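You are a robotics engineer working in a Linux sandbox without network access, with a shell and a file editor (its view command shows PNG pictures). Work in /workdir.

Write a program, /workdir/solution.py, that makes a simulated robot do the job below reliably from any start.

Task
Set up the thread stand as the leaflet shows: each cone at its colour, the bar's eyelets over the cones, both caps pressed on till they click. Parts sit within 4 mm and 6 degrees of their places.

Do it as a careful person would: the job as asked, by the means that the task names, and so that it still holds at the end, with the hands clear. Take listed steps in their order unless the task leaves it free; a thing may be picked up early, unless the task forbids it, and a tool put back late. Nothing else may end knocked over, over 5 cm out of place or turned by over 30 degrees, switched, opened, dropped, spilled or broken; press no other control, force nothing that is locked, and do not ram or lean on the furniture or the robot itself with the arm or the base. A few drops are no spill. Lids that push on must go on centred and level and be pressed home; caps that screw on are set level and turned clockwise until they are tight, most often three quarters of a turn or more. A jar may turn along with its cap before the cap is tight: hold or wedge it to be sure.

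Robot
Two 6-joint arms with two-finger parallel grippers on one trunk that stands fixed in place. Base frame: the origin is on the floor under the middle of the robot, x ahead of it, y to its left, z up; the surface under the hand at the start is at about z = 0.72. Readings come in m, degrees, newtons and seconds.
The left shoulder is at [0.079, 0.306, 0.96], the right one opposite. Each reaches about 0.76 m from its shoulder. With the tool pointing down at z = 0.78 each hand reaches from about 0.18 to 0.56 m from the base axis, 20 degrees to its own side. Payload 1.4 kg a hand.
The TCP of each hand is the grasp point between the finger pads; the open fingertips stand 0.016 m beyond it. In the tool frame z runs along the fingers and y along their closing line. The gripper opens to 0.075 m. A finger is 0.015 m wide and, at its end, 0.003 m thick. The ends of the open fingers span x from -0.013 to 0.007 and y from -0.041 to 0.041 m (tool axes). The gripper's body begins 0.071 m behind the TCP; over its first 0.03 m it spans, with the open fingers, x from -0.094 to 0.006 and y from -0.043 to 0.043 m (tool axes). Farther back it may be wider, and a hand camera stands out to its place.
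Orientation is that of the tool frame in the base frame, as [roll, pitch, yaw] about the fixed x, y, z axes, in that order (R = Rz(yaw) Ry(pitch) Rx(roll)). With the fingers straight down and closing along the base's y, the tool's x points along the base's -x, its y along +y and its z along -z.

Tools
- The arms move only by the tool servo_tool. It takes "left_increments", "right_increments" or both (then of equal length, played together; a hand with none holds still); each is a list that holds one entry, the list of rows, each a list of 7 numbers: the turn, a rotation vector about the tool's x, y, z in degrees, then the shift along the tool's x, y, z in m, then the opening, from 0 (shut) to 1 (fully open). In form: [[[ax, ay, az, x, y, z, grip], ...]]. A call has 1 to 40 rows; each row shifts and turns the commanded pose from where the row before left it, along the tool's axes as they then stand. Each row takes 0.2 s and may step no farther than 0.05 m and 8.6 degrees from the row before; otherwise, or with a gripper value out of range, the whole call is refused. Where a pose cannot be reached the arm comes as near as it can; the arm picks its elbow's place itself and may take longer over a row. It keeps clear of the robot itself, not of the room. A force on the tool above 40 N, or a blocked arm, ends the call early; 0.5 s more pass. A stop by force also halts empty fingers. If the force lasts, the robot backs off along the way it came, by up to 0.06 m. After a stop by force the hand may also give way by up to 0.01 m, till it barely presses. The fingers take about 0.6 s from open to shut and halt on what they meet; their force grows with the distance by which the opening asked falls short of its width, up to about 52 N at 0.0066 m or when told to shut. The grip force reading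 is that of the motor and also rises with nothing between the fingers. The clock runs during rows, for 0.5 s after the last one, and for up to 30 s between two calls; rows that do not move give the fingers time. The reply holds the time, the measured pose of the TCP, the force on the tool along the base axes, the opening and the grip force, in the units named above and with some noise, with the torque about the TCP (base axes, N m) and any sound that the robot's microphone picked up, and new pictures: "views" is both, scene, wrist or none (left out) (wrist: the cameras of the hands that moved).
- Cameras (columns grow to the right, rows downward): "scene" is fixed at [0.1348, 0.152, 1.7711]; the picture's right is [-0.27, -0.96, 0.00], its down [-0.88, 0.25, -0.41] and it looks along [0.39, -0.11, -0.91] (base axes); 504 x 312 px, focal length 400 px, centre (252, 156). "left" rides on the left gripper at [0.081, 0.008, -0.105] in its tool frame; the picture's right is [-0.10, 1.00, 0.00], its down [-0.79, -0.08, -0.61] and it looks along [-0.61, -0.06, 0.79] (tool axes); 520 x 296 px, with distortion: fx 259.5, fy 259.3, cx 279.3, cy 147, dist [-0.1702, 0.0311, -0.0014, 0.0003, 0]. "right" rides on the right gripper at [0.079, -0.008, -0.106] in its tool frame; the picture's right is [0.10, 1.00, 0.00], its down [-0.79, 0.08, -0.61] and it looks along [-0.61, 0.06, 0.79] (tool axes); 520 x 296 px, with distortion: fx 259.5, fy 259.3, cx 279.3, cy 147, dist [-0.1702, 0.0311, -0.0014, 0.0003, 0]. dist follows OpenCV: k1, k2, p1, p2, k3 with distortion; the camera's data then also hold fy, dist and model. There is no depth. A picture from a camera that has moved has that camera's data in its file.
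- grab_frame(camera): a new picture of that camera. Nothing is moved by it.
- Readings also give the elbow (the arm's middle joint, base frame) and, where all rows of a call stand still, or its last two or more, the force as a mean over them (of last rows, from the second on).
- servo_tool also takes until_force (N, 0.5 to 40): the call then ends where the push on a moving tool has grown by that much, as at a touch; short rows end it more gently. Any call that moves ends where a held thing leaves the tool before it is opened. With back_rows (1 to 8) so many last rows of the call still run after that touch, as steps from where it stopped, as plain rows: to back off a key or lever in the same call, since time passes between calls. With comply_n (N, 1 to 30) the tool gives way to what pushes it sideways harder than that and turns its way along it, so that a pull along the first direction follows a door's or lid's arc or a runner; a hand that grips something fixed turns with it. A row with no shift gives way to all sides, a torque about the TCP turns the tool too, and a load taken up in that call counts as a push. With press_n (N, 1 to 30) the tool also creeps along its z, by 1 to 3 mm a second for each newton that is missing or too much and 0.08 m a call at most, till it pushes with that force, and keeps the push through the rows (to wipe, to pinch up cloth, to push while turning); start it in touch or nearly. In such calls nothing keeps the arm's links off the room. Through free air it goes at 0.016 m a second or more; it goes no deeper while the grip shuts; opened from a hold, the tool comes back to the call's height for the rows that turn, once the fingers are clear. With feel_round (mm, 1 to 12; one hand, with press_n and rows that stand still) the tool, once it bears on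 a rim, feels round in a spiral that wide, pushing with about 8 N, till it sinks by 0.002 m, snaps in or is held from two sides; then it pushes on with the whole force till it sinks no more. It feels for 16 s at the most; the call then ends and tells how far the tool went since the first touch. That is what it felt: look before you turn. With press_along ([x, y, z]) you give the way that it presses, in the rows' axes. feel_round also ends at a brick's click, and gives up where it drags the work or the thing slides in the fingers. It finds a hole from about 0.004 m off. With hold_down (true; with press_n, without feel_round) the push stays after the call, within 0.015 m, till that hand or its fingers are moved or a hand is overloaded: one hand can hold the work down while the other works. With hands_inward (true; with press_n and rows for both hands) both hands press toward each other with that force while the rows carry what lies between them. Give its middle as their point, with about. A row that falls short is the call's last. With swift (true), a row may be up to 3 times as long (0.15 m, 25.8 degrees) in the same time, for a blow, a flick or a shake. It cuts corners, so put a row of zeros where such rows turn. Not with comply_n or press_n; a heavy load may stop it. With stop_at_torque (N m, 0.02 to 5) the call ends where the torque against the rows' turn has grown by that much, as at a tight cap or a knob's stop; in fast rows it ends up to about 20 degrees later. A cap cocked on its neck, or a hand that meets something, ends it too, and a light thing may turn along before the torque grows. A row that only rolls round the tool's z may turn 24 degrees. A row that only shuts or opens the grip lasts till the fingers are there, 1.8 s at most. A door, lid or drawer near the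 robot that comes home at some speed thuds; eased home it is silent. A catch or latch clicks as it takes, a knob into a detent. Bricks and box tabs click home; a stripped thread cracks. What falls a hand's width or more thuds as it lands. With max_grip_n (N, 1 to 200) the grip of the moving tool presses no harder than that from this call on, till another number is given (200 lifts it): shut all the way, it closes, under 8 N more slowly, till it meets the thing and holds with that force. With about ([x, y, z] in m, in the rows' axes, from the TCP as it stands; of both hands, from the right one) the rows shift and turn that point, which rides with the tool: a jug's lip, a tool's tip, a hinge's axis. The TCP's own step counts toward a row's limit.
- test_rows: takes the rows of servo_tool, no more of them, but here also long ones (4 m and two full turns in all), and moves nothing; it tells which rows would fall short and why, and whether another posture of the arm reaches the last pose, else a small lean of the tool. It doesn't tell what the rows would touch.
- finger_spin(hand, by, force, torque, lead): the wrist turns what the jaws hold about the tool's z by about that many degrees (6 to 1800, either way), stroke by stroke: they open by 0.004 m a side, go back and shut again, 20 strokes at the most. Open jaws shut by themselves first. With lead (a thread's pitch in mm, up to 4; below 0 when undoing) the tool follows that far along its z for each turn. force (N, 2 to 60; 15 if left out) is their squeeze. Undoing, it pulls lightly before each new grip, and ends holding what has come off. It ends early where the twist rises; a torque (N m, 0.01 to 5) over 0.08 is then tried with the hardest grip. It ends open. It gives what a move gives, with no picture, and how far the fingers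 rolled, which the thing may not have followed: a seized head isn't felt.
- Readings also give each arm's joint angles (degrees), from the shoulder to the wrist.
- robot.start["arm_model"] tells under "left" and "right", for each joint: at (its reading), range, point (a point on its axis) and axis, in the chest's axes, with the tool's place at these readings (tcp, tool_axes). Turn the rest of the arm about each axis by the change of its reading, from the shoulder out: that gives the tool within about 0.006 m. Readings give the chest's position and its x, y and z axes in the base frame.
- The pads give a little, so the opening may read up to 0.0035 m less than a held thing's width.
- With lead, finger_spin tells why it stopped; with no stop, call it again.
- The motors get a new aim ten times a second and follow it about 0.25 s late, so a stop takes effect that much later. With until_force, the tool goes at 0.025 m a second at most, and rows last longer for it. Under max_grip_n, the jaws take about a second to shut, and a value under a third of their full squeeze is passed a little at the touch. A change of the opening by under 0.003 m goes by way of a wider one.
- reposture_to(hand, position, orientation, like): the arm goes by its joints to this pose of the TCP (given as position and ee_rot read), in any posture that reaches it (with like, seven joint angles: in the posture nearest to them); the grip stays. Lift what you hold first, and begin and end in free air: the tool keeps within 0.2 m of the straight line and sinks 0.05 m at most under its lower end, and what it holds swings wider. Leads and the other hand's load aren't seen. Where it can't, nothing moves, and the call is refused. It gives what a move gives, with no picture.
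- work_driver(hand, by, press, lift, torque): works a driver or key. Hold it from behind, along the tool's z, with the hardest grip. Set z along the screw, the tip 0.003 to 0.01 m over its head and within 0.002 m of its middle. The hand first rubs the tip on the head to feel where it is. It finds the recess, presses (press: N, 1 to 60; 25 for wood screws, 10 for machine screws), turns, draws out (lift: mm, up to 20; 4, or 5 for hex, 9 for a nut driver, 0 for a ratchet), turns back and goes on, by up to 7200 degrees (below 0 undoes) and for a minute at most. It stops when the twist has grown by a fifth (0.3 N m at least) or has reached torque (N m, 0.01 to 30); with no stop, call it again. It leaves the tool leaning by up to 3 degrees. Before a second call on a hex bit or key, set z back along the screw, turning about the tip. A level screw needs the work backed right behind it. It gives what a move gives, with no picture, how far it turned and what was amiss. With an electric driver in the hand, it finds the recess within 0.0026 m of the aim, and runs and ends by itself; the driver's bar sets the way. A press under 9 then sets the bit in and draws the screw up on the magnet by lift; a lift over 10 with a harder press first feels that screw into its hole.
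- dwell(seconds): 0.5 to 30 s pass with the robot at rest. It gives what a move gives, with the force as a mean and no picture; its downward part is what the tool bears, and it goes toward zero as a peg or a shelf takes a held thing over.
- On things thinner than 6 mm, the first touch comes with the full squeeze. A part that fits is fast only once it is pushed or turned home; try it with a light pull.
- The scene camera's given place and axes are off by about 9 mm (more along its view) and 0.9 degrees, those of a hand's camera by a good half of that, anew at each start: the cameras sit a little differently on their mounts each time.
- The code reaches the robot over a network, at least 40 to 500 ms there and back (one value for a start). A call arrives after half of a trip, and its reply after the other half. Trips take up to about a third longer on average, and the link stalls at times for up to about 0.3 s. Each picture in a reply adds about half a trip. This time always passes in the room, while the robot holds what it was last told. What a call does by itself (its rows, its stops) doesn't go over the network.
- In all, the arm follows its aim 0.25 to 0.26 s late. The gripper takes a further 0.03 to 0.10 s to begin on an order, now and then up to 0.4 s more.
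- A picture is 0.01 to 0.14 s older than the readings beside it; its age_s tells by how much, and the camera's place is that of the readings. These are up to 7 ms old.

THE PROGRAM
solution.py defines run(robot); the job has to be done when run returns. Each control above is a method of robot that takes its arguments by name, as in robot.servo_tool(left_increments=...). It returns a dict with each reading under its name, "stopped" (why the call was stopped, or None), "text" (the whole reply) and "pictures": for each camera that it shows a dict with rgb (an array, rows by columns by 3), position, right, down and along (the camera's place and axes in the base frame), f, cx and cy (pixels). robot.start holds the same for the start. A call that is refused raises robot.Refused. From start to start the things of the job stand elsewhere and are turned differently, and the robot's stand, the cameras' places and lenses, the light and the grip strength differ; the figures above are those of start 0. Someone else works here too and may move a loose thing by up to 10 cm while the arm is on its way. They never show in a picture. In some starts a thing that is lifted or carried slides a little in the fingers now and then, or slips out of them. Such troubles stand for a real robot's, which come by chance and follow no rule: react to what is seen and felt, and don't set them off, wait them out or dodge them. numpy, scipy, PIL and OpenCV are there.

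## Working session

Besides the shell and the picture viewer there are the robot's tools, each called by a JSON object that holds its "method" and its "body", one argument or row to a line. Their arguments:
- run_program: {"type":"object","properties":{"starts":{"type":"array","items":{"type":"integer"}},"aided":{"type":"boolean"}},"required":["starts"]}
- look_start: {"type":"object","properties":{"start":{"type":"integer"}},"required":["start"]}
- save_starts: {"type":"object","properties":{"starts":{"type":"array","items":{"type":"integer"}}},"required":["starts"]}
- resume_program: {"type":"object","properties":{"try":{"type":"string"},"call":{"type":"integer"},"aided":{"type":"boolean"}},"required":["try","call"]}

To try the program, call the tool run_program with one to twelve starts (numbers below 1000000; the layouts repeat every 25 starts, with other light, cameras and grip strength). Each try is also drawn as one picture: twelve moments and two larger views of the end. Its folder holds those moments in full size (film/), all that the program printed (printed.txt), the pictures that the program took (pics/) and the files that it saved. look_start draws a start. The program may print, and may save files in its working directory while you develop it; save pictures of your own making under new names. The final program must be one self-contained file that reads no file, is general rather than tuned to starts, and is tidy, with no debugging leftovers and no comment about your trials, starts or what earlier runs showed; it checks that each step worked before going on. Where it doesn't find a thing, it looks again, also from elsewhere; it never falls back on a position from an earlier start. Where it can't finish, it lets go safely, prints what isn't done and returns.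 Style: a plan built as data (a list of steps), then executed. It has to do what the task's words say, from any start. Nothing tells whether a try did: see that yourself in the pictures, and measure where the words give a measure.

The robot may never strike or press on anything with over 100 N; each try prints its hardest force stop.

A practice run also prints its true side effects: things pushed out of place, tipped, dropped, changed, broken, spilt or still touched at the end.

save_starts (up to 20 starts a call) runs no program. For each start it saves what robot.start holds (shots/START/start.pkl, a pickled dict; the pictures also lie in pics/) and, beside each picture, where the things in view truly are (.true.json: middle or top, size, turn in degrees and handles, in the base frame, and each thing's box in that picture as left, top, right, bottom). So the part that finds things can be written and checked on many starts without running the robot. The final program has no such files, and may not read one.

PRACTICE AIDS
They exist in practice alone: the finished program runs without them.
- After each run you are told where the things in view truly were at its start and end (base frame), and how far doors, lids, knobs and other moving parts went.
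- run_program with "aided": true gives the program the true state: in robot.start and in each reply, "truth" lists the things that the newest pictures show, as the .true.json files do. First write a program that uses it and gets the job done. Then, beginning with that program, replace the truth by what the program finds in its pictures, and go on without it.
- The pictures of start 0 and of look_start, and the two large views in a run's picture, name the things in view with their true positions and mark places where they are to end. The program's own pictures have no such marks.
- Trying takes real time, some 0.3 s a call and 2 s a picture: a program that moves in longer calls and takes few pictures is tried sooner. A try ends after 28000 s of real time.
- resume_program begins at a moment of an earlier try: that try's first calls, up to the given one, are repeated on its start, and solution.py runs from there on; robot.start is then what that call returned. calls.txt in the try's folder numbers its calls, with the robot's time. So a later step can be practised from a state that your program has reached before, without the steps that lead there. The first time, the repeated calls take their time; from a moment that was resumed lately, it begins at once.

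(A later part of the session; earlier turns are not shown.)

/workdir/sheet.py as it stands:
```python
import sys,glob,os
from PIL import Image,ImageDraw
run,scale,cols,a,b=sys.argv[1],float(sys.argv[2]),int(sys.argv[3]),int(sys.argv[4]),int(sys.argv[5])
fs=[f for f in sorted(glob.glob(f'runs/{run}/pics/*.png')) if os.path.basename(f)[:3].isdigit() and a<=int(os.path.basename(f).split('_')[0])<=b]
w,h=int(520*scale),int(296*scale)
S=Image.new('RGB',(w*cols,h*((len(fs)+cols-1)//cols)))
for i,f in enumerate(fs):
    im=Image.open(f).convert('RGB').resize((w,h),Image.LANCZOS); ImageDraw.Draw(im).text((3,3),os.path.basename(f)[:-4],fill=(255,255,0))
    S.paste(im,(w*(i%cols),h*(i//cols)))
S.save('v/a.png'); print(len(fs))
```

```bash
cd /workdir && cat src/e_scene.py
```

```text
# ---------------------------------------------------------------- the scene, kept up by looking

WANTED = {'pad': 4, 'holder': 4, **dict.fromkeys(CONES, 1), 'rack': 1, 'mast': 2, 'bar': 1, 'cap': 2}
FIXTURES = ('leaflet', 'walls')
TOPPLING = ('mast', 'bar')  # kinds that may still fall when they have been seated
TRUNK_FRONT = 0.168
BATCH = 400
MODEL_DOUBT = spread(0.2, 0.08)


def on_table(shape, pose, mm, askew=0.0):
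    """The doubt about a thing that rests within so many mm of a pose, and so many degrees off the level."""
    carry = adjoint(inverse(pose) @ shift(apply(pose, shape.middle)))
    return carry @ spread(np.array([mm, mm, 0.15 + askew / 2]),
                          np.array([0.1 + askew, 0.1 + askew, mm * MM / DEG / max(shape.size, 0.03)])) @ carry.T


class Scene:
    def __init__(self, start):
        self.belief = Belief()
        self.arms = [Arm(side, start, self.belief) for side in ('right', 'left')]
        self.base = self.leaflet = None
        self.things = []
        self.threads = np.zeros((len(SPINDLES), len(THREADS)))
        self.leaflet_votes = -100 * np.abs(place_of(LEAFLET_PLACES)[:, Y])
        self.astray = set()  # kinds of which one may lie anywhere and anyhow
        self.leads = {}  # for a kind that has gone missing, where it was last
        self.nooks = {}  # for a kind, the parents and poses into which one may have dropped
        self.letdowns = []  # poses of a hand at which something went wrong
        for arm in self.arms:
            self.find_fingers(arm, Picture(start['pictures'][arm.side]))

    def add(self, kind, parent, local, doubt):
        self.things.append(self.belief.add(Thing(kind, parent, local), doubt))
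        return self.things[-1]

    def remove(self, thing):
        for child in [other for other in self.things if other.parent is thing]:
            self.remove(child)
        self.things.remove(thing)
        self.belief.remove(thing)

    def lose(self, thing):
        """Takes out a thing that isn't where it was believed to be."""
        if thing in self.things:
            if thing.sightings > 1:
                self.astray.add(thing.kind)
            if thing.seat:
                self.nooks[thing.kind] = [(thing.parent, thing.local)]
            self.leads[thing.kind] = thing.middle
            self.remove(thing)

    def loose(self, kind=None):
        return [thing for thing in self.things if thing.kind in ((kind,) if kind else WANTED)
                and thing.seat is None and not isinstance(thing.parent, Arm)]

    def seated(self):
        """The thing that sits at its place, for each step that is done."""
        return {thing.seat[:2]: thing for thing in self.things if thing.seat}

    def count(self, kind):
        doubted = [thing for thing in self.loose(kind) if thing.misses]
        return sum(thing.kind == kind for thing in self.things) - len(doubted)

    def lacking(self):
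        return [kind for kind, count in WANTED.items() if self.count(kind) < count]

    def other(self, arm):
        return self.arms[arm is self.arms[0]]

    # -------- known things

    def take(self, origin, member, fit, gate=25):
        """Feeds a fit to the filter unless it is too far from what is expected."""
        soften = np.linalg.inv(np.eye(6) + fit.weight @ MODEL_DOUBT)
        if self.belief.surprise(origin, member, fit.pose, soften @ fit.weight) > gate:
            return False
        self.belief.absorb(origin, member, fit.pose, soften @ fit.weight, soften @ fit.pull)
        return True

    def find_fingers(self, arm, picture):
        """The fingers' outline tells where the camera sits on the hand."""
        doubt = self.belief.doubt_between(arm.camera, arm)
        fit = picture.search(fingers_shape(arm.opening), inverse(arm.camera.local), doubt, draws=4000, tries=6)
        arm.knows_camera = fit.score > 0.7 and self.take(arm.camera, arm, fit)

    def blockers(self, camera, shape=None, pose=None, without=None):
        """What may hide a shape at this pose in the camera's frame."""
        back, other = inverse(camera.pose), self.other(camera.parent)
        found = [(thing.shape, back @ thing.pose, 1.5 * MM) for thing in self.things if thing is not without]
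        found.append((hand_shape(round(other.opening, 3)), back @ other.pose, 2 * MM))
        if shape is None:
            return found
        middle = apply(pose, shape.middle)

        def in_line(blocker, at, _):
            centre = apply(at, blocker.middle)
            share = np.clip(centre @ middle / (middle @ middle), 0, 1)
            return norm(centre - share * middle) < blocker.size + shape.size

        return [blocker for blocker in found if in_line(*blocker)]

    def in_sight(self, arm, eye, points):
        """Which of the points the arm's camera would see from there."""
        back = shift(-eye) @ arm.camera.pose
        blockers = [(shape, back @ pose, 0) for shape, pose, _ in self.blockers(arm.camera)]
        return Picture.unblocked(points - eye, blockers)

    def track(self, picture, camera, thing, shifts):
        """Fits one known thing, which may have shifted by any of these doubts.

        True if it is there, False if it isn't, None if the picture can't tell.
        """
        shape, pose = thing.shape, inverse(camera.pose) @ thing.pose
        middle = apply(pose, shape.middle)
        if middle[2] + shape.size < 0.02 or norm(middle) > 0.62:
            return None
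        blockers = self.blockers(camera, shape, pose, thing)
        points, _, normals = picture.outline(shape, pose, blockers)
        if len(points) < 14:
            return None
        slopes = picture.slopes(pose, points, normals)
        share = len(points) / len(shape.edges(place_of(inverse(pose)))[0])

        def match(doubt):
            blur = np.sqrt(((slopes @ doubt) * slopes).sum(1).mean())
            if blur < 1.6:
                return picture.fit(shape, pose, doubt, blockers, slack=2.5 * blur), blur
            draws = int(min(40000, 300 + 40 * blur ** 2))
            return picture.search(shape, pose, doubt, blockers, draws=draws, tries=3 if blur < 8 else 10), blur

        doubt, shifted = self.belief.doubt_between(camera, thing), None
        fit, blur = match(doubt)
        if blur > 2.5 and share < 0.3:
            return None
        for more in shifts:
            if fit.score < 0.85:
                rival, rival_blur = match(doubt + more)
                self.note(thing, rival, rival_blur, -1)
                if rival.score > max(fit.score + 0.08, 0.66) and merit(rival) > merit(fit) + 2:
                    fit, blur, shifted = rival, rival_blur, more
        self.note(thing, fit, blur, share)
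        if fit.score > (0.55 if blur < 2.5 else 0.62) and fit.count >= 12:
            if shifted is None and self.take(camera, thing, fit):
                return True
            if shifts:
                self.belief.loosen(thing, shifts[0] if shifted is None else shifted)
                if self.take(camera, thing, fit):
                    return True
        return False if share > 0.55 or (shifts and len(points) > 30) else None

    def note(self, *args):
        pass

    def see(self, arm, data, hunt=(), focus=None, shifts=()):
        """Takes in a picture, and looks for things that lack or are of the kinds to hunt. Gives track's verdicts."""
        picture, camera = Picture(data), arm.camera
        if not arm.knows_camera:
            self.find_fingers(arm, picture)
        picture.mask_gripper(inverse(camera.local), arm.opening)
        if self.base is None and not self.find_base(picture, camera):
            return {}
        known = [thing for thing in self.things if thing.kind not in FIXTURES]
        known.sort(key=lambda thing: (thing is not self.base, bool(thing.misses), thing is focus, thing.parent is None))
        verdicts = {thing: self.track(picture, camera, thing, shifts if thing is focus else ()) for thing in known}
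        seen = [thing for thing in known if verdicts[thing]]
        for thing, verdict in verdicts.items():
            if verdict:
                thing.sightings, thing.misses = thing.sightings + 1, 0
                self.belief.loosen(thing, spread(np.array([0.05, 0.05, 0.0]), 0) * (thing is not self.base))
            elif verdict is False and seen and thing not in [other.parent for other in seen]:
                thing.misses += 1
        for thing in self.loose() + [thing for thing in self.seated().values() if thing.kind in TOPPLING]:
            if thing.misses > min(1, thing.sightings - 1):
                self.lose(thing)
        camera.sightings += len(seen)
        if camera.sightings and self.find_tint(picture, camera, self.base.pose):
            if verdicts[self.base]:
                self.read_labels(picture, camera)
                self.place_leaflet(picture, camera)
            for kind in WANTED:
                if kind in self.lacking() or (kind in hunt and kind not in (*OBLONG, 'mast')):
                    verdicts.update(dict.fromkeys(self.find(picture, camera, kind), True))
        return verdicts

    # -------- new things

    def find_tint(self, picture, camera, base):
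        """The table's colour in this picture, against which other colours are told."""
        grid = np.mgrid[-0.17:0.27:0.015, -0.47:0.38:0.015, 0:1].reshape(3, -1).T
        grid = grid[(grid[:, 0] < -0.06) | (np.abs(grid[:, 1]) > 0.23)]
        rows, columns, ok = picture.cells(picture.pixels(apply(inverse(camera.pose) @ base, grid)))
        features = picture.features()[rows[ok], columns[ok]]
        features = features[features[:, 2] > np.percentile(features[:, 2], 70) - 0.12] if len(features) else features
        if len(features) >= 20:
            picture.tint = np.median(features, 0)
        return picture.tint is not None

    def find_base(self, picture, camera):
        guess = shift((0.5, 0.02, TABLE))
        if not self.find_tint(picture, camera, guess):
            return False
        base = self.add('base', None, guess, spread(np.array([55, 55, 0.05]), np.array([0.02, 0.02, 3])))
        expected, doubt = inverse(camera.pose) @ guess, self.belief.doubt_between(camera, base)
        steps = np.random.default_rng(1).multivariate_normal(np.zeros(6), doubt, 60000, method='eigh')
        poses = expected @ from_twist(steps)
        colour, share = picture.colour_scores(base.shape, poses)
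        poses = poses[np.argsort(-colour * (share > 0.4))[:1500]]
        order = np.argsort(-picture.edge_scores(base.shape, poses[0], poses, 9))
        fit = max((picture.search(base.shape, expected, doubt, start=pose, within=doubt / 80, tries=2)
                   for pose in poses[order[:8]]), key=merit)
        if fit.score < 0.66 or fit.count < 150 or not self.take(camera, base, fit):
            self.remove(base)
            return False
        self.base = base
        self.leaflet = self.add('leaflet', base, LEAFLET_PLACES[len(LEAFLET_PLACES) // 2], spread(0, 0))
        self.add('walls', base, np.eye(4), spread(0, 0))
        return True

    def read_labels(self, picture, camera):
        """Gathers votes on which colour each spindle's label has."""
        points = apply(inverse(camera.pose) @ self.base.pose, self.base.shape.probes[1][1])
        rows, columns, ok = picture.cells(picture.pixels(points))
        ok &= picture.unblocked(points, self.blockers(camera, without=self.base))
        for i, colour in enumerate(THREADS):
            self.threads[:, i] += (picture.colour_map(colour)[rows, columns] * ok).reshape(len(SPINDLES), -1).sum(1)

    def place_leaflet(self, picture, camera):
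        """Gathers votes on where the leaflet's two sides are."""
        back, blockers = inverse(camera.pose), self.blockers(camera, without=self.leaflet)
        poses = back @ self.base.pose @ LEAFLET_PLACES
        self.leaflet_votes += picture.step_scores(self.leaflet.shape, back @ self.leaflet.pose, poses, blockers)
        self.leaflet.local = LEAFLET_PLACES[self.leaflet_votes.argmax()]

    def label_cones(self):
        """The cone that belongs on each spindle."""
        order = max(itertools.permutations(range(len(THREADS))),
                    key=lambda order: self.threads[range(len(order)), order].sum())
        return [CONES[i] for i in order]

    def free_spots(self, step, rim, gap, ignore=()):
        """Places on the table, this far inside its rim and this far from all things."""
        low, high = TABLE_TOP[0] + rim, TABLE_TOP[1] - rim
        spots = apply(self.base.pose, np.mgrid[low[0]:high[0]:step, low[1]:high[1]:step, 0:1].reshape(3, -1).T)
        return spots[self.distance(spots + 5 * MM * UP, ignore, within=2 * gap) > gap]

    def plate_spots(self, step):
        """Places on the stand's plate, and just beyond its rim, where nothing stands."""
        low, high = PLATE_AREA
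        spots = apply(self.base.pose, np.mgrid[low[0]:high[0]:step, low[1]:high[1]:step, PLATE * MM:1].reshape(3, -1).T)
        return spots[self.distance(spots + 9 * MM * UP) > 6 * MM]

    def on_plate(self, thing):
        place = apply(inverse(self.base.pose), thing.middle)[:2]
        return ((PLATE_AREA[0] < place) & (place < PLATE_AREA[1])).all()

    def guesses(self, picture, camera, kind, stance, spots):
        """Poses in this stance at which the picture shows the kind's colour, their edge scores, and their groups."""
        shape, back, blockers = SHAPES[kind], inverse(camera.pose), self.blockers(camera)
        sectors = np.zeros((1, 1))
        if kind in OBLONG or 0.1 < lean(stance) < 3:
            colour, points = shape.probes[0]
            painted = spots + apply(stance, points.mean(0))[2] * UP
            rows, columns, ok = picture.cells(picture.pixels(apply(back, painted)))
            spots = spots[picture.colour_map(colour)[rows, columns] * ok > 0.5]
            sectors = np.arange(0, 180 if kind in RACKS[::2] else 360, 4 if shape.size > 0.06 else 10) * DEG
            sectors = sectors.reshape(-1, 5 if shape.size > 0.06 else 3)
        tiles, found = spots[:, :2] // 0.08, [(np.zeros((0, 4, 4)), np.zeros(0), np.zeros(0))]
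        for tile, yaws in itertools.product(np.unique(tiles, axis=0), sectors):
            here = spots[(tiles == tile).all(1)]
            facing = bearing(here[0] - place_of(camera.pose))
            poses = (shift(here)[:, None] @ turn(Z, facing + yaws) @ stance).reshape(-1, 4, 4)
            colour, share = picture.colour_scores(shape, back @ poses)
            poses = poses[(colour > 0.65) & (share > 0.5)]
            if len(poses):
                scores = picture.edge_scores(shape, back @ poses[len(poses) // 2], back @ poses, 5)
                found.append((poses[scores > 0.1], scores[scores > 0.1], np.full((scores > 0.1).sum(), yaws[0])))
        poses, scores, groups = map(np.concatenate, zip(*found))
        best = np.argsort(-scores)[:4000]
        colour, share = picture.colour_scores(shape, back @ poses[best], blockers)
        best = best[(colour > 0.65) & (share > 0.5)]
        return poses[best], scores[best], groups[best] + 100 * lean(stance)

    def find(self, picture, camera, kind):
        """Looks for things of this kind that aren't known yet."""
        nooks = self.nooks.get(kind, []) + [(rack, shift(np.array(seat) * MM)) for rack in self.loose('rack')
                                            for seat in RACK_SEATS if kind == 'mast']
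        doubt = spread(np.array([1, 1, 2]), np.array([1, 1, 0.3]))
        found = [self.confirm(picture, camera, kind, parent, [local], [doubt])
                 for parent, local in nooks if parent in self.things]
        astray = kind in self.astray and kind != 'rack'
        if astray or kind != 'mast':
            found += self.comb(picture, camera, kind, astray)
        return [thing for thing in found if thing]

    def comb(self, picture, camera, kind, astray):
        """Looks over the table; for a thing that is astray also over the plate, and in all its stances."""
        most, single, found = WANTED[kind] + 3, kind in OBLONG, []
        if kind == 'rack':
            kind = RACKS[max(0, WANTED['mast'] - self.count('mast'))]
        shape, spots = SHAPES[kind], self.free_spots(5 * MM, 0, 6 * MM)
        spots = np.r_[spots, self.plate_spots(5 * MM)] if astray else spots
        spots = spots[norm(spots - place_of(camera.pose), axis=1) < 0.58]
        stances = STANCES[kind] + SLANTS.get(kind, []) if astray else STANCES[kind][:1]
        poses, scores, groups = map(np.concatenate, zip(*[self.guesses(picture, camera, kind, stance, spots)
                                                          for stance in stances]))
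        middles = apply(poses, shape.middle)
        for _ in range(most):
            if not len(scores) or scores.max() < 0.12 or (single and found):
                break
            away = norm(middles - middles[scores.argmax()], axis=1)
            near = np.flatnonzero((away < 0.012 + 0.3 * shape.size) & (scores > 0.5 * scores.max()))
            near = near[np.argsort(-scores[near])]
            rivals = poses[near[np.sort(np.unique(groups[near], return_index=True)[1])][:12 if astray else 3]]
            for askew in (0, 8) if astray else (0,):
                doubts = [on_table(shape, pose, 6, askew) for pose in rivals]
                thing = self.confirm(picture, camera, kind, None, rivals, doubts)
                if thing:
                    found.append(thing)
                    break
            scores[away < (0.03 if thing else 0.012)] = -1
        return found

    def has_room(self, shape, pose):
        hull = apply(pose, shape.hull)
        return min(self.distance(hull).min(), hull[:, Z].min() - TABLE) > -6 * MM

    def confirm(self, picture, camera, kind, parent, rivals, doubts):
        """Adds a thing near the best of the rival poses if its outline and its colour are both there."""
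        shape, best, best_score = SHAPES[kind], None, 0.68
        view, slopes = self.belief.relative(parent, camera)
        alike = [(thing.shape, inverse(camera.pose) @ thing.pose, 0) for thing in self.things if thing.kind == kind]
        for local, doubt in zip(rivals, doubts):
            expected = inverse(view) @ local
            blockers, carried = self.blockers(camera, shape, expected), adjoint(inverse(expected)) @ slopes
            fit = picture.search(shape, expected, doubt + carried @ self.belief.doubt @ carried.T, blockers, draws=400)
            colour = picture.colour_scores(shape, fit.pose, blockers)[0]
            share = fit.count / max(1, len(shape.edges(place_of(inverse(fit.pose)))[0]))
            probes = apply(fit.pose, shape.probes[0][1])
            apart = (self.distance(apply(camera.pose, probes), [parent]) > 0).mean()
            unexplained = picture.unblocked(3 * probes, alike).mean()
            self.note(Thing(kind, None, local), fit, -colour, share)
            plain = share > 0.55 and apart == 1 if parent is None else share > 0.3 and apart > 0.6
            score = fit.score - 0.04 * (lean(local) > 45 * DEG)
            if plain and colour > 0.65 and unexplained > 0.4 and score > best_score:
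                if parent or kind not in self.astray or self.has_room(shape, camera.pose @ fit.pose):
                    best, best_score = (fit, local, doubt), score
        if best is None:
            return None
        thing = self.add(kind, parent, *best[1:])
        if not self.take(camera, thing, best[0]):
            self.remove(thing)
            return None
        thing.sightings = 1
        if kind in RACKS:
            thing.kind = 'rack'
            for seat in RACK_SEATS[:RACKS.index(kind)]:
                self.add('mast', thing, shift(np.array(seat) * MM), spread(0.7, np.array([1, 1, 0]))).sightings = 1
        return thing

    # -------- room to move

    def distance(self, points, ignore=(), within=0.06):
        """How far each point lies from all things; no more than within is told."""
        flat = points.reshape(-1, 3)
        least = np.full(len(flat), within)
        for thing in self.things:
            if thing not in ignore and not isinstance(thing.parent, Arm):
                local = apply(inverse(thing.pose), flat)
                near = ((local > thing.shape.low - within) & (local < thing.shape.high + within)).all(1)
                if near.any():
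                    least[near] = np.minimum(least[near], thing.shape.distance(local[near]))
        return least.reshape(points.shape[:-1])

    def clearance(self, arm, q, opening, ignore=(), load=None, alone=False):
        """The least gap round the arm at these joints, with the load in its hand; alone, the other arm is at rest."""
        if len(q) > BATCH:
            return np.concatenate([self.clearance(arm, q[i:i + BATCH], opening, ignore, load, alone)
                                   for i in range(0, len(q), BATCH)])
        frames = arm.true_frames(q)
        balls, radii = arm_balls(frames, opening)
        gaps = np.minimum(self.distance(balls, ignore) - radii, over_table(balls[..., Z], radii))
        own, other = arm_balls(frames)[0], arm_balls(self.other(arm).rest if alone else self.other(arm).frames)
        apart = norm(own[:, :, None] - other[0], axis=3) - other[1][:, None] - other[1]
        as_read = apply(arm.root @ forward(q)[:, 6], COARSE_HAND[:, :3])
        trunk = np.maximum(as_read[..., X] - TRUNK_FRONT, as_read[..., Z] - 0.9) - COARSE_HAND[:, 3]
        least = np.min([gaps.min(1), apart.min((1, 2)) - 0.035, trunk.min(1)], 0)
        if load is not None:
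            points = apply(frames[:, 6], load)
            least = np.minimum(least, np.minimum(self.distance(points, ignore), points[..., 2] - TABLE).min(1))
        return least


def over_table(heights, radii):
    """The gaps to the table of balls at these heights; the fingers, whose balls are points, may graze it."""
    height = heights - radii - TABLE
    return np.where(radii > 0, height + 2 * MM, np.where(height > 0, height + 12 * MM, 12 * MM + 12 * height))


def arm_balls(frames, opening=None):
    """Middles and radii of balls that fill the hand and the forearm; a few coarse ones if no opening is told."""
    hand = COARSE_HAND if opening is None else hand_balls(round(opening, 3))
    elbow, wrist = frames[..., 2:3, :3, 3], frames[..., 3:4, :3, 3]
    forearm = wrist + (elbow - wrist) * np.linspace(0, 1, 5)[:, None]
    return np.concatenate([apply(frames[..., 6, :, :], hand[:, :3]), forearm], -2), np.r_[hand[:, 3], [0.04] * 5]
```

```bash
cd /workdir && cat src/g_plan.py
```

```text
# ---------------------------------------------------------------- choosing how to hold a part

# In mm: the point of the part that is gripped, where that lies in the tool frame, the width there, and how much
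# lower and higher the fingers may stand. A round part has no azimuth. A less sure grip has a cost. The open
# fingers have some width to spare.
Grip = namedtuple('Grip', 'point tool width leeway azimuth force cost spare', defaults=[20])
# A move takes a thing, whose frame is turned to the pose pick, either to its seat or to a spot on the table.
# On its way the bar may make a stroke: pointing to an azimuth and dipping, it draws another thing back by a length.
Move = namedtuple('Move', 'cost thing arm grip hold pick spot stroke', defaults=[None])
Stroke = namedtuple('Stroke', 'thing azimuth dip length')

FINGERTIP = (1, 0, 11)
GRIPS = {
    'pad': [Grip((0, 0, 7.8), FINGERTIP, 51, (3, 0.9), None, 30, 0)],
    'holder': [Grip((0, 0, 17), (0, 0, 9), 27, (3.5, 2.5), None, 30, 0),
               Grip((0, 0, 23.5), (3, 0, 12), 25, (3.5, 1.5), None, 20, 0.6)],
    **{cone: [Grip((0, 0, 60), (-3, 0, 2), 40, (4, 4), None, 35, 0)] for cone in CONES},
    'mast': [Grip((0, 0, 148), (-2, 0, 4), 13.5, (4, 4), None, 200, 0),
             Grip((0, 0, 128), (-2, 0, 4), 13.5, (4, 4), None, 200, 0.05),
             Grip((0, 0, 145), FINGERTIP, 13.5, (3, 1.5), None, 200, 0.4)],
    'bar': [Grip((0, 0, 8.5), FINGERTIP, 22, (3, 1.5), azimuth, 200, 0) for azimuth in (90, -90)]
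    + [Grip((-31, y, 7.6), FINGERTIP, 3, (3, 1), 0, 200, 0.5) for y in (-37.5, 37.5)],
    'cap': [Grip((0, 0, 10), FINGERTIP, 19, (1.5, 1.5), None, 200, 0),
            Grip((0, 0, 7), FINGERTIP, 19, (1.5, 1.5), None, 200, 0.3)],
}
# Grips for a part in a tight place; good only for moving it to a better one.
SNUG = {
    kind: [grip._replace(point=point, tool=FINGERTIP, width=width, cost=0.7, spare=10)
           for grip in GRIPS[kind][:2 if kind == 'bar' else 1] for point, width in places]
    for kind, places in {
        'pad': [((0, 0, 7.8), 51)],
        'holder': [((0, 0, 7), 27), ((0, 0, 15), 27), ((0, 0, 24), 25)],
        **dict.fromkeys(CONES, [((0, 0, 30), 47), ((0, 0, 50), 42), ((0, 0, 70), 38)]),
        'mast': [((0, 0, z), 13.5) for z in (50, 80, 110)],
        'bar': [((0, y, 8.5), 22) for y in (-60, 0, 60)],
        'cap': [((0, 0, 8), 19)],
    }.items()
}
# Grips near an end of the bar, whose last wire then serves as a rake for a part that is out of reach.
RAKES = [grip._replace(point=(0, -88 * np.sign(grip.azimuth), 8.5)) for grip in GRIPS['bar'][:2]]
TILTS = np.r_[-175:45:5, 45:70:2.5, 70:181:5] * DEG
SPINS = np.add.outer((0, 180), (0, 8, -8, 16, -16, 28, -28, 42, -42, 60, -60, 80, -80)).ravel() * DEG
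NO_MOVE = Move(np.inf, *[None] * 6)
BACK_OFF, HOOK_GAP, EASY_REACH = 0.05, 0.01, 0.65
FAIR_COST, RELAY_COST = 1.0, 0.4


def hold_for(grip, tilt):
    """The tool's pose in the part's frame."""
    facing = pointing((grip.azimuth or 0) * DEG, tilt)
    return shift(np.array(grip.point) * MM) @ facing @ shift(-np.array(grip.tool) * MM)


def backed_off(tool, distance=BACK_OFF):
    """The pose from which the fingers come in."""
    way = UP - tool[..., :3, 2]
    return shift(distance * way / (norm(way, axis=-1, keepdims=True) + 1e-9)) @ tool


def gape(grip):
    """How wide the fingers open to take a part."""
    return min(WIDEST, (grip.width + grip.spare) * MM)


@functools.cache
def hold_costs(kind, grip):
    """The cost of the grip at each tilt; endless where the part would meet the hand."""
    balls = hand_balls(round(gape(grip), 3))
    gaps = [(SHAPES[kind].distance(apply(hold, balls[:, :3])) - balls[:, 3]).min() for hold in hold_for(grip, TILTS)]
    costs = grip.cost + 0.3 * np.minimum(np.abs(TILTS - (50 if kind == 'mast' else 25) * DEG), 2)
    return np.where(np.array(gaps) > MM, costs, np.inf)


def rate_holds(scene, arm, grip, holds, poses, rise, ignore, opening, wanted=True):
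    """For each pose of a part and each wanted hold: what it costs to have the hand there, and the part's best turn."""
    poses = poses[:, None]
    if grip.azimuth is None:
        ahead = np.where(lies(poses)[..., None], -UP, (place_of(poses) - place_of(arm.root)) * (1, 1, 0))
        poses = poses @ turn(Z, bearing(np.einsum('...ji,...j->...i', poses[..., :3, :3], ahead)) + SPINS)
    tools, balls = poses[:, :, None] @ holds, hand_balls(round(opening, 3))
    askew = np.abs(tools[..., 2, 1])
    able = (tools[..., 2, 2] < 0.1) & (askew < 0.3) & wanted
    able[able] = (tools[able][:, 2, :3] @ balls[:, :3].T - balls[:, 3]).min(1) + tools[able][:, 2, 3] > TABLE - 2 * MM
    tools = tools[able]
    q, room = arm.joints_for(np.stack([tools, raised(tools, rise / 2), raised(tools, rise), backed_off(tools)], 1))
    room, gap = room.min(1), np.zeros(len(tools))
    if (room > 0).any():
        gaps = scene.clearance(arm, q[room > 0].reshape(-1, 6), opening, ignore, alone=True)
        gap[room > 0] = gaps.reshape(-1, 4).min(1)
    across = np.maximum(-np.sign(arm.root[1, 3]) * q[:, 0, 0] - 35 * DEG, 0)
    cost = (np.maximum(1 - gap / 0.012, 0) + 0.4 * np.maximum(1 - room / (15 * DEG), 0) + 5 * across ** 2
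            + 0.25 * norm(q[:, 0, 4:], axis=1) * (grip.azimuth is None) + 3 * askew[able] + (gap < 1.5 * MM))
    for letdown in scene.letdowns:
        cost += 0.7 * np.exp(-(((tools - letdown)[:, :3] / (0.5, 0.5, 0.5, 0.03)) ** 2).sum((1, 2)))
    costs = np.full(able.shape, np.inf)
    costs[able] = np.where(gap > 0.2 * MM, cost, np.inf)
    return costs.min(1), poses[np.arange(len(poses))[:, None], costs.argmin(1)]


def rate_seat(scene, arm, grip, holds, seat, entry, ignore=(), wanted=True):
    costs, poses = rate_holds(scene, arm, grip, holds, raised(seat, 8 * MM)[None], entry + 7 * MM, ignore,
                              (grip.width + 10) * MM, wanted)
    return costs[0], raised(poses[0], -8 * MM)


def lift_height(scene, thing):
    """How far a part has to rise to be clear of the table and of what it stands on or in."""
    points = apply(thing.pose, thing.shape.hull)
    for height in (0, 0.03, 0.05):
        lifted = points + height * UP
        if lifted[:, 2].min() > TABLE + 0.02 and scene.distance(lifted, [thing]).min() > 0.012:
            return height
    return 0.08


def resting_places(scene, kind, ignore):
    """Some roomy places on the table where a part of this kind can be put down, in each of its stances."""
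    shape, chosen, dice = SHAPES[kind], [], np.random.default_rng(2)
    spots = shift(scene.free_spots(0.03, 0.035, 0.02 + min(shape.size, 0.026), ignore))
    for stance in STANCES[kind]:
        if lean(stance) > 120 * DEG or (kind == 'mast' and not lies(stance)):
            continue
        yaws = np.arange(0, 360, 30 if kind in OBLONG or lies(stance) else 360) * DEG
        poses = (spots[:, None] @ turn(Z, yaws) @ stance).reshape(-1, 4, 4)
        hulls = apply(poses, shape.hull[::3])
        inside = apply(inverse(scene.base.pose), hulls)[..., :2]
        rim = np.minimum(inside - TABLE_TOP[0], TABLE_TOP[1] - inside).min((1, 2))
        room = np.minimum(scene.distance(hulls, ignore).min(1), rim + (0.03 if kind in OBLONG else 0))
        poses, room, best = poses[room > 0.018], room[room > 0.018], set()
        awkward = np.abs([norm((place_of(poses) - place_of(arm.root))[:, :2], axis=1) - 0.38 for arm in scene.arms])
        for stretch in (*awkward, awkward.max(0)):
            order = np.argsort(-room + 0.4 * stretch + dice.uniform(0, 0.03, len(room)))
            best.update(order[:6 if len(yaws) == 1 else 22])
        chosen += list(poses[sorted(best)])
    return np.reshape(chosen, (-1, 4, 4))


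def best_move(scene, things, seat, entry, effort):
    """The first move of the cheapest way that brings one of the things to the seat.

    With an effort of 1 the way may lead by the table, with one of 2 it may begin with a snug grip.
    """
    kind, gone = things[0].kind, things if len(things) == 1 else []
    spots = resting_places(scene, kind, gone) if effort else np.zeros((0, 4, 4))
    grips = GRIPS[kind] + SNUG[kind] * (effort > 1)
    ways = [(arm, grip, hold_for(grip, TILTS)) for arm in scene.arms for grip in grips]
    holding = np.array([hold_costs(kind, grip) for _, grip, _ in ways])
    seatable = np.isfinite(holding) & [(apply(holds, FINGER * MM)[..., 2].min(1) > -0.5 * MM) & (grip in GRIPS[kind])
                                       for _, grip, holds in ways]
    to_seat = holding + [rate_seat(scene, *way, seat, entry, gone, wanted)[0] for way, wanted in zip(ways, seatable)]
    at_spots, turned = map(np.array, zip(*[rate_holds(scene, *way, spots, 0.03, gone, gape(way[1]), np.isfinite(costs))
                                           for way, costs in zip(ways, holding)]))
    onward = to_seat
    for _ in range(2):
        from_spots = (at_spots + onward[:, None]).min((0, 2)) + RELAY_COST
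        by_spots = holding[:, None] + at_spots + from_spots[:, None]
        onward = np.minimum(to_seat, by_spots.min(1, initial=np.inf))
    best = NO_MOVE
    for thing, (i, (arm, grip, holds)) in itertools.product(things, enumerate(ways)):
        costs, picks = rate_taking(scene, arm, grip, thing, np.isfinite(onward[i]))
        costs = costs + onward[i] + 0.5 * (thing.sightings < 2) + thing.misses + 0.5 * thing.tries
        k = costs.argmin()
        if costs[k] < best.cost:
            spot = turned[i, by_spots[i, :, k].argmin(), k] if onward[i, k] < to_seat[i, k] else None
            best = Move(costs[k], thing, arm, grip, holds[k], picks[k], spot)
    return best


def rate_taking(scene, arm, grip, thing, wanted=True):
    """For each tilt: what it costs to have the hand at the thing and to lift it, and the thing's best turn."""
    costs, picks = rate_holds(scene, arm, grip, hold_for(grip, TILTS), thing.pose[None], lift_height(scene, thing),
                              [thing], gape(grip), wanted)
    return costs[0], picks[0]


def too_far(scene, thing):
    """Whether the thing lies on the table at the edge of the arms' reach, with no fair way to take it."""
    if thing.parent or min(norm(thing.middle - place_of(arm.root)) for arm in scene.arms) < EASY_REACH:
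        return False
    return all((rate_taking(scene, arm, grip, thing)[0] + hold_costs(thing.kind, grip)).min() > 1.2 * FAIR_COST
               for arm in scene.arms for grip in GRIPS[thing.kind])


def hooking(grip, thing, azimuth, dip):
    """The bar's pose with its far end on the table and its last wire a little behind the thing."""
    end, frame = np.sign(grip.azimuth), shift((*thing.middle[:2], TABLE)) @ turn(Z, azimuth)
    behind, beside = np.abs(apply(inverse(frame) @ thing.pose, thing.shape.hull)[:, :2]).max(0)
    pose = (shift((behind + HOOK_GAP, 0, 0)) @ turn(Y, dip) @ turn(Z, -end * np.pi / 2) @ turn(Y, -10 * DEG)
            @ shift((max(beside + 0.017, 0.038), -end * SPINDLES[0] * MM, 0)))
    return frame @ raised(pose, -apply(pose, SHAPES['bar'].skin)[:, Z].min())


def drawn(pose, azimuth, length):
    return shift(np.multiply.outer(length, -turn(Z, azimuth)[:3, X])) @ pose


def rate_stroke(scene, bar, grip, thing, azimuth, dip):
    """What the room round the bar and the thing costs at the best length of a stroke, and that length."""
    lengths = np.arange(11) * 0.01
    swept = [apply(drawn(pose, azimuth, lengths), part.shape.hull)
             for part, pose in ((bar, hooking(grip, thing, azimuth, dip)), (thing, thing.pose))]
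    gaps = scene.distance(np.concatenate(swept, 1), [bar, thing]).min(1)
    least = np.minimum.accumulate(gaps)
    costs = np.maximum(1 - least / 0.012, 0) + np.maximum(1 - gaps / 0.025, 0) - 15 * lengths
    costs[(least < 2 * MM) | (lengths < 0.035)] = np.inf
    return costs.min(), lengths[costs.argmin()]


def best_rake(scene, things):
    """The cheapest move in which the bar draws one of the things nearer."""
    best = NO_MOVE
    for thing, bar, arm, grip in itertools.product(things, scene.loose('bar'), scene.arms, RAKES):
        holds = hold_for(grip, TILTS)
        taking = hold_costs('bar', grip) + rate_taking(scene, arm, grip, bar)[0]
        for swerve, dip in itertools.product(np.arange(-40, 41, 10) * DEG, (18 * DEG, 8 * DEG)):
            azimuth = bearing(thing.middle - place_of(arm.root)) + swerve
            cost, length = rate_stroke(scene, bar, grip, thing, azimuth, dip)
            ends = drawn(hooking(grip, thing, azimuth, dip), azimuth, np.array([0, length]))
            costs = taking + cost + 0.7 * swerve ** 2
            costs += rate_holds(scene, arm, grip, holds, ends, 0.05, [bar], gape(grip), np.isfinite(costs))[0].sum(0)
            k = costs.argmin()
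            if costs[k] < best.cost:
                best = Move(costs[k], bar, arm, grip, holds[k], bar.pose, bar.pose, Stroke(thing, azimuth, dip, length))
    return best


def viewpoint(scene, arm, points, worth):
    """The pose from which the arm's camera sees the points best; worth rates a view's azimuth, dip and distance."""
    target = points.mean(0)
    swerve, dip, distance = (a.ravel() for a in np.meshgrid(
        np.arange(-90, 91, 10) * DEG, np.arange(15, 86, 10) * DEG, (0.18, 0.22, 0.27, 0.33, 0.4, 0.48)))
    azimuth = bearing(target - place_of(arm.root)) + swerve
    eyes = target - distance[:, None] * pointing(azimuth, np.pi / 2 - dip)[:, :3, 2]
    tools = shift(eyes) @ pointing(azimuth, 70 * DEG - dip) @ shift(-place_of(arm.camera.local))
    q, room = arm.joints_for(tools)
    values = worth(azimuth, dip, distance) * (1 - 0.1 * np.abs(swerve)) * (room > 6 * DEG)
    best, best_value = None, 0
    for i in np.argsort(-values):
        if values[i] <= best_value:
            break
        if scene.clearance(arm, q[i:i + 1], WIDEST)[0] > 0.017:
            value = values[i] * scene.in_sight(arm, eyes[i], points).mean()
            if value > best_value:
                best, best_value = tools[i], value
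    return best
```

```bash
cd /workdir && python sheet.py 032_start89 0.75 4 160 237; cat src/b_shapes.py
```

```text
41

# ---------------------------------------------------------------- shapes (built in mm, kept in m)

class Shape:
    """A solid made of boxes and turned bodies, with the edges that a camera sees of it, running anticlockwise."""

    def __init__(self):
        self.points, self.tangents, self.faces, self.sharp = [], [], [], []
        self.boxes, self.frusta, self.flanks = [], [], []
        self.probes = []

    def edge(self, points, tangents, faces=np.zeros((2, 3)), sharp=True):
        """Edge points between two faces; one that isn't sharp shows only on the silhouette."""
        count = len(points)
        self.points += list(np.asarray(points) * MM)
        self.tangents += list(np.broadcast_to(tangents, (count, 3)))
        self.faces += list(np.broadcast_to(faces, (count, 2, 3)))
        self.sharp += [sharp] * count

    def line(self, a, b, count, **looks):
        a, b = np.array(a, float), np.array(b, float)
        self.edge(a + np.outer((np.arange(count) + 0.5) / count, b - a), (b - a) / norm(b - a), **looks)

    def rectangle(self, x0, x1, y0, y1, z, counts):
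        corners = [(x0, y0, z), (x1, y0, z), (x1, y1, z), (x0, y1, z)]
        for i in range(4):
            self.line(corners[i - 1], corners[i], counts[(i + 1) % 2])

    def box(self, low, high):
        self.boxes.append((np.array(low) * MM, np.array(high) * MM))

    def ring(self, middle, radius, count, slopes=((0, 0), (0, 0)), sharp=True):
        angle = (np.arange(count) + 0.5) * 2 * np.pi / count
        out = np.c_[np.cos(angle), np.sin(angle), 0 * angle]
        faces = np.stack([out * dz - UP * dr for dr, dz in slopes], 1)
        self.edge(np.array(middle) + radius * out, np.cross(UP, out), faces, sharp)

    def rod(self, a, b, radius_a, radius_b, count=0):
        """A frustum, with so many points on each of its two flanks."""
        frustum = np.r_[a, b, radius_a, radius_b] * MM
        self.frusta.append(frustum)
        self.flanks += [np.r_[frustum, (i + 0.5) / count] for i in range(count)]

    def lathe(self, x, y, profile, pitch, sharp=(), bare=()):
        """An upright turned body; its profile runs upward, and its points lie pitch apart."""
        steps = np.diff(np.r_[[(0, profile[0][1])], profile, [(0, profile[-1][1])]], axis=0)
        for i, (radius, z) in enumerate(profile):
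            if i not in bare:
                self.ring((x, y, z), radius, max(6, round(2 * np.pi * radius / pitch)), steps[i:i + 2], i in sharp)
        for (r0, z0), (r1, z1) in zip(profile, profile[1:]):
            if z1 > z0:
                self.rod((x, y, z0), (x, y, z1), r0, r1, round((z1 - z0) / pitch))

    def paint(self, colour, points):
        """Points that show this colour from any side."""
        self.probes.append((colour, np.array(points) * MM))

    def done(self):
        self.points, self.tangents = np.reshape(self.points, (-1, 3)), np.reshape(self.tangents, (-1, 3))
        self.faces, self.sharp = np.reshape(self.faces, (-1, 2, 3)), np.array(self.sharp, bool)
        self.frusta, self.flanks = np.reshape(self.frusta, (-1, 8)), np.reshape(self.flanks, (-1, 9))
        self.boxes = np.reshape(self.boxes, (-1, 2, 3))
        self.skin = np.concatenate([self.points] + [self.grazing(np.array(eye))[0]
                                                    for eye in ((9.0, 0.1, 1), (0.1, 9.0, 1))])
        self.hull = np.r_[np.zeros((1, 3)), self.skin[::max(1, len(self.skin) // 70)]]
        corners = np.r_[self.skin, self.boxes.reshape(-1, 3), self.frusta[:, :6].reshape(-1, 3)]
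        self.low, self.high = corners.min(0), corners.max(0)
        self.middle = (self.low + self.high) / 2
        self.size = norm(corners - self.middle, axis=1).max()
        return self

    def grazing(self, eye):
        """Where the sight lines from eye touch the flanks of the turned bodies."""
        a, b, ra, rb, share = np.split(self.flanks, [3, 6, 7, 8], 1)
        length = norm(b - a, axis=1, keepdims=True)
        axis = (b - a) / length
        height = ((eye - a) * axis).sum(1, keepdims=True)
        toward = eye - a - height * axis
        distance = norm(toward, axis=1, keepdims=True) + 1e-9
        cosine = (ra + (rb - ra) * height / length) / distance
        ok = np.tile(np.abs(cosine[:, 0]) < 0.95, 2)
        side = np.sqrt(np.maximum(1 - cosine ** 2, 0)) * np.cross(axis, toward)
        out = np.stack([cosine * toward + side, cosine * toward - side]) / distance
        along = b - a + (rb - ra) * out
        return (a + ra * out + share * along).reshape(-1, 3)[ok], (along / length * [[[1]], [[-1]]]).reshape(-1, 3)[ok]

    def edges(self, eye):
        """The edge points that are seen from eye, and their tangents."""
        facing = np.einsum('nfk,nk->nf', self.faces, eye - self.points) >= 0
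        shown = (facing.sum(1) == 1) | (facing.all(1) & self.sharp)
        points, tangents = self.grazing(eye)
        points, tangents = np.r_[self.points[shown], points], np.r_[self.tangents[shown], tangents]
        free = ~self.hides(eye, points, -0.3 * MM)
        return points[free], tangents[free]

    def cylindrical(self, points):
        """For each frustum: the points' heights along it and offsets from its axis, and its length."""
        a, b = self.frusta[:, None, :3], self.frusta[:, None, 3:6]
        length = norm(b - a, axis=2)
        axis = (b - a) / length[..., None]
        height = ((points - a) * axis).sum(2)
        return height, points - a - height[..., None] * axis, length

    def hides(self, eye, points, margin):
        """Which of the points lie behind the solid, grown by margin."""
        hidden = np.zeros(len(points), bool)
        sight = eye - points + 1e-12
        for low, high in self.boxes:
            a, b = (low - margin - points) / sight, (high + margin - points) / sight
            hidden |= np.minimum(a, b).max(1, initial=0) < np.maximum(a, b).min(1, initial=1)
        height, offset, length = self.cylindrical(points)
        eye_height, eye_offset, _ = self.cylindrical(eye[None])
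        climb, drift = eye_height - height + 1e-12, eye_offset - offset
        a, b = (-margin - height) / climb, (length + margin - height) / climb
        first, last = np.maximum(np.minimum(a, b), 0), np.minimum(np.maximum(a, b), 1)
        taper = (self.frusta[:, 7:8] - self.frusta[:, 6:7]) / length
        radius, growth = self.frusta[:, 6:7] + margin + taper * height, taper * climb
        square = (drift ** 2).sum(2) - growth ** 2
        linear = (offset * drift).sum(2) - radius * growth
        constant = (offset ** 2).sum(2) - radius ** 2
        nearest = np.clip(-linear / np.maximum(square, 1e-12), first, last)
        least = np.min([(square * t + 2 * linear) * t + constant for t in (first, last, nearest)], 0)
        return hidden | ((first < last) & (least < 0)).any(0)

    def distance(self, points):
        """How far the points lie outside the solid."""
        height, offset, length = self.cylindrical(points)
        radius = self.frusta[:, 6:7] + (self.frusta[:, 7:8] - self.frusta[:, 6:7]) * np.clip(height / length, 0, 1)
        radial, axial = norm(offset, axis=2) - radius, np.abs(height - length / 2) - length / 2
        gaps = [np.stack([radial, axial, radial * 0 - 1], -1)]
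        gaps += [np.maximum(low - points, points - high)[None] for low, high in self.boxes]
        gaps = np.concatenate(gaps)
        return (norm(np.maximum(gaps, 0), axis=2) + np.minimum(gaps.max(2), 0)).min(0)


SPINDLES = (112.5, 37.5, -37.5, -112.5)
SOCKETS = (75.0, -75.0)
SOCKET_X, LABEL_X = 55.7, -34.8
PLATE, PAD, SOCKET_TOP, SPINDLE_TOP = 14.0, 8.0, 46.8, 81.6
SHOULDER, MAST_TOP, BAR = 164.6, 185.6, 11.8
THREADS = ('blue', 'brown', 'white', 'red')


def base_shape():
    shape = Shape()
    shape.box((-42.2, -149.7, 0), (71, 149.7, PLATE - 0.6))
    shape.rectangle(-42.2, 71, -149.7, 149.7, PLATE - 0.6, (20, 50))
    for y in SPINDLES:
        shape.rectangle(LABEL_X - 4.4, LABEL_X + 4.4, y - 17.9, y + 17.9, PLATE + 0.1, (3, 10))
        shape.lathe(0, y, [(4, PLATE), (4, 78.3), (1.7, SPINDLE_TOP)], 5, bare=(0, 1))
    for y in SOCKETS:
        shape.lathe(SOCKET_X, y, [(12.4, PLATE), (12.4, SOCKET_TOP)], 4, sharp=(1,))
        shape.ring((SOCKET_X, y, SOCKET_TOP), 6.85, 14)
    shape.paint('plate', [(x, y, PLATE) for x in (-30, -10, 20) for y in (-140, -75, 0, 75, 140)])
    shape.paint('vivid', [(LABEL_X, y + dy, PLATE) for y in SPINDLES for dy in (-10, 0, 10)])
    return shape.done()


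def pad_shape():
    shape = Shape()
    shape.lathe(0, 0, [(25.8, 0.1), (25.8, 7.4)], 2.5)
    shape.ring((0, 0, 7.4), 5.6, 10)
    shape.paint('black', [(17 * np.cos(a), 17 * np.sin(a), 4) for a in np.arange(8) * np.pi / 4])
    return shape.done()


def holder_shape():
    shape = Shape()
    shape.lathe(0, 0, [(13.45, 0), (12.8, 21.6), (9.8, 29.9)], 2, sharp=(2,))
    shape.ring((0, 0, 29.9), 4.3, 12)
    shape.paint('yellow', [(x, y, 12) for x in (-5, 5) for y in (-5, 5)] + [(0, 0, 6), (0, 0, 18)])
    return shape.done()


def cone_shape(colour):
    shape = Shape()
    shape.lathe(0, 0, [(18.3, 0), (25.4, 10.8), (18, 80.6), (14.7, 84.4), (9.6, 84.4), (8.95, 93.8)], 3.5, sharp=(4, 5))
    shape.ring((0, 0, 93.8), 5.8, 14)
    shape.paint(colour, [(x, y, z) for x in (-8, 8) for y in (-8, 8) for z in (16, 36, 56)])
    return shape.done()


MAST = np.array([(6.85, 0), (6.85, SHOULDER), (3.4, SHOULDER), (3.4, 183), (1.4, MAST_TOP)])
RACK_SEATS = [(0, 36, 4), (0, -36, 4)]


def rack_shape(masts):
    """The wooden block that the masts stand in."""
    shape = Shape()
    shape.box((-30, -65, 0), (30, 65, 36))
    shape.rectangle(-30, 30, -65, 65, 36, (8, 24))
    for a in (-1, 1):
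        shape.line((30 * a, -65 * a, 0), (30 * a, 65 * a, 0), 24, faces=[(a, 0, 0), -UP], sharp=False)
        for b in (-1, 1):
            shape.line((30 * a, 65 * b, 0), (30 * a, 65 * b, 36), 7, faces=[(a, 0, 0), (0, b, 0)])
    shape.paint('wood', [(x, y, 22) for x in (-14, 14) for y in (-50, -15, 15, 50)])
    for x, y, z in RACK_SEATS[:masts]:
        shape.lathe(x, y, MAST + (0, z), 4, bare=(2, 3))
    return shape.done()


def mast_shape():
    shape = Shape()
    shape.lathe(0, 0, MAST, 3, bare=(2, 3))
    shape.paint('steel', [(0, 0, z) for z in range(60, 161, 20)])
    return shape.done()


def bar_shape():
    shape = Shape()
    shape.box((-11, -125, 0), (11, 125, 11.6))
    shape.rectangle(-11, 11, -125, 125, 11.6, (5, 40))
    for a in (-1, 1):
        shape.line((11 * a, -125 * a, 0), (11 * a, 125 * a, 0), 30, faces=[(a, 0, 0), -UP], sharp=False)
    for y in SOCKETS:
        shape.ring((0, y, 11.6), 4.05, 14)
    for y in SPINDLES:
        shape.rod((-12, y, 6.2), (-48, y, 6.2), 1.1, 1.1, 7)
        shape.lathe(-56, y, [(5.9, 5.85), (5.9, 6.55)], 4)
    shape.paint('white', [(0, y, 8) for y in (-118, -95, -50, -25, 0, 25, 50, 95, 118)])
    return shape.done()


def cap_shape():
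    shape = Shape()
    shape.lathe(0, 0, [(9.6, 0), (9.7, 11), (8.6, 14.3), (5.5, 16)], 1.6)
    shape.paint('black', [(x, y, 8) for x in (-3, 3) for y in (-3, 3)])
    return shape.done()


def leaflet_shape():
    """The leaning card, and the space under it that no hand gets into."""
    shape = Shape()
    shape.box((0, -211, -8), (305, 211, 0))
    shape.box((0, -150, -260), (305, 150, 0))
    for y in (-210, 210):
        shape.line((15, y, 0), (285, y, 0), 34)
    return shape.done()


def boxes_shape(*boxes):
    shape = Shape()
    for low, high in boxes:
        shape.box(low, high)
    return shape.done()


def resting(shape, pitch):
    """The shape's pose on a level surface, pitched by so many degrees, with its middle over the origin."""
    pose = turn(Y, pitch * DEG) @ shift(-shape.middle[2] * UP)
    return raised(pose, -apply(pose, shape.skin)[:, 2].min())


CONES = tuple(colour + ' cone' for colour in THREADS)
RACKS = ('rack', 'rack with one mast', 'rack with two masts')
OBLONG = ('bar', *RACKS)
SHAPES = {
    'base': base_shape(), 'pad': pad_shape(), 'holder': holder_shape(), 'mast': mast_shape(),
    'bar': bar_shape(), 'cap': cap_shape(),
    **{cone: cone_shape(colour) for cone, colour in zip(CONES, THREADS)},
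    **{rack: rack_shape(masts) for masts, rack in enumerate(RACKS)},
    'leaflet': leaflet_shape(),
    'walls': boxes_shape(((-600, -700, -100), (400, -502, 600)), ((288, -700, -100), (400, 700, 600)),
                         ((-250, 490, -100), (400, 700, 350))),
}
PITCHES = {'holder': (0, 91.7, 180), 'mast': (0, 90), 'cap': (0, 90, 180), **dict.fromkeys(CONES, (0, 96))}
STANCES = {kind: [resting(shape, pitch) for pitch in PITCHES.get(kind, (0,))]
           for kind, shape in SHAPES.items() if len(shape.skin)}
SLANTS = {kind: [resting(SHAPES[kind], pitch) for pitch in pitches]
          for kind, pitches in {'pad': (25, 60), 'holder': (30, 60, 120, 150), 'cap': (45, 135),
                                **dict.fromkeys(CONES, (35, 70, 120))}.items()}
LEAFLET_PLACES = shift([(0.089, y * MM, 0) for y in range(-50, 51)]) @ turn(Y, -60 * DEG)
TABLE_TOP = np.array([(-0.195, -0.502), (0.288, 0.41)])
PLATE_AREA = np.array([(-0.057, -0.165), (0.092, 0.165)])

# Brightness and hues against the table's: the middle and the half width.
COLOURS = {
    'plate': ((0.05, -0.15, -0.32), (0.3, 0.05, 0.08)),
    'black': ((-1.15, -0.15, -0.32), (0.35, 0.08, 0.12)),
    'yellow': ((-0.4, 0.06, 1.15), (0.5, 0.12, 0.5)),
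    'blue': ((-0.5, -0.46, -0.9), (0.45, 0.16, 0.28)),
    'brown': ((-0.85, 0.16, 0.04), (0.4, 0.11, 0.17)),
    'white': ((0.2, -0.11, -0.24), (0.4, 0.05, 0.09)),
    'red': ((-0.7, 0.95, 0.15), (0.45, 0.35, 0.2)),
    'wood': ((-0.08, 0.08, 0.11), (0.42, 0.07, 0.1)),
    'steel': ((0.0, -0.06, -0.17), (0.4, 0.09, 0.18)),
}

# One finger's corners in the tool frame, y counted from its pad.
FINGER = np.array([(-54.9, 2.7, -40.7), (-17.85, 0.15, 0.75), (-4.5, 0.1, 15.7), (6.2, 0, 15.6),
                   (6.75, 2.7, 15.9), (6.9, 7.45, -11.6), (7.15, 23.2, -49.8)])
FINGER_ROOT = np.array([(7.5, 24, -60), (0, 28, -75), (-90, 20, -75), (-90, 4, -70)])
PALM = np.array([(7, -50, -56), (7, 50, -56), (7, 70, -100), (7, -70, -100)])


def both_fingers(corners, opening):
    return [(corners + (0, opening / 2 / MM, 0)) * (1, side, 1) for side in (1, -1)]


def fingers_shape(opening):
    shape = Shape()
    for corners, way in zip(both_fingers(FINGER, opening), (1, -1)):
        for a, b, count in zip(corners, corners[1:], (10, 8, 4, 2, 10, 14)):
            shape.line(*[a + 0.06 * (b - a), b - 0.06 * (b - a)][::way], count)
    return shape.done()


def beads(path, radius):
    return [(*p, radius) for a, b in zip(path, path[1:]) for p in np.linspace(a, b, int(norm(b - a) / 11) + 2)]


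@functools.cache
def hand_balls(opening):
    """Balls (x, y, z, radius) that fill the gripper and its camera, in the tool frame."""
    balls = []
    for corners in both_fingers(np.r_[FINGER, FINGER_ROOT], opening):
        for path in ((2, 1, 0, 10), (3, 4, 5, 6, 7, 8), (2, 5), (1, 6), (3, 1)):
            balls += beads(corners[list(path)], 0)
    balls += beads(np.array([(-93, 42, -72), (5, 42, -72), (5, -42, -72), (-93, -42, -72)]), 1)
    balls += [(x, y, -85, 14) for x in (-80, -56, -32, -8) for y in (-32, 0, 32)]
    balls += [(-44, 0, -125, 38), (-44, 0, -166, 42), (80, 0, -106, 19), (50, 0, -112, 8), (20, 0, -118, 8)]
    return np.unique(np.round(balls, 1), axis=0) * MM


COARSE_HAND = np.array([(0, 0, -10, 42), (-40, 0, -70, 65), (-44, 0, -150, 50), (80, 0, -106, 25)]) * MM


@functools.cache
def hand_shape(opening):
    """The gripper as it hides things from the other hand's camera."""
    half = opening / 2 / MM
    return boxes_shape(((-18, -half - 8, -12), (7, half + 8, 16)), ((-55, -half - 20, -42), (7, half + 20, -12)),
                       ((-94, -half - 28, -200), (7, half + 28, -42)), ((7, -20, -125), (98, 20, -88)))
```

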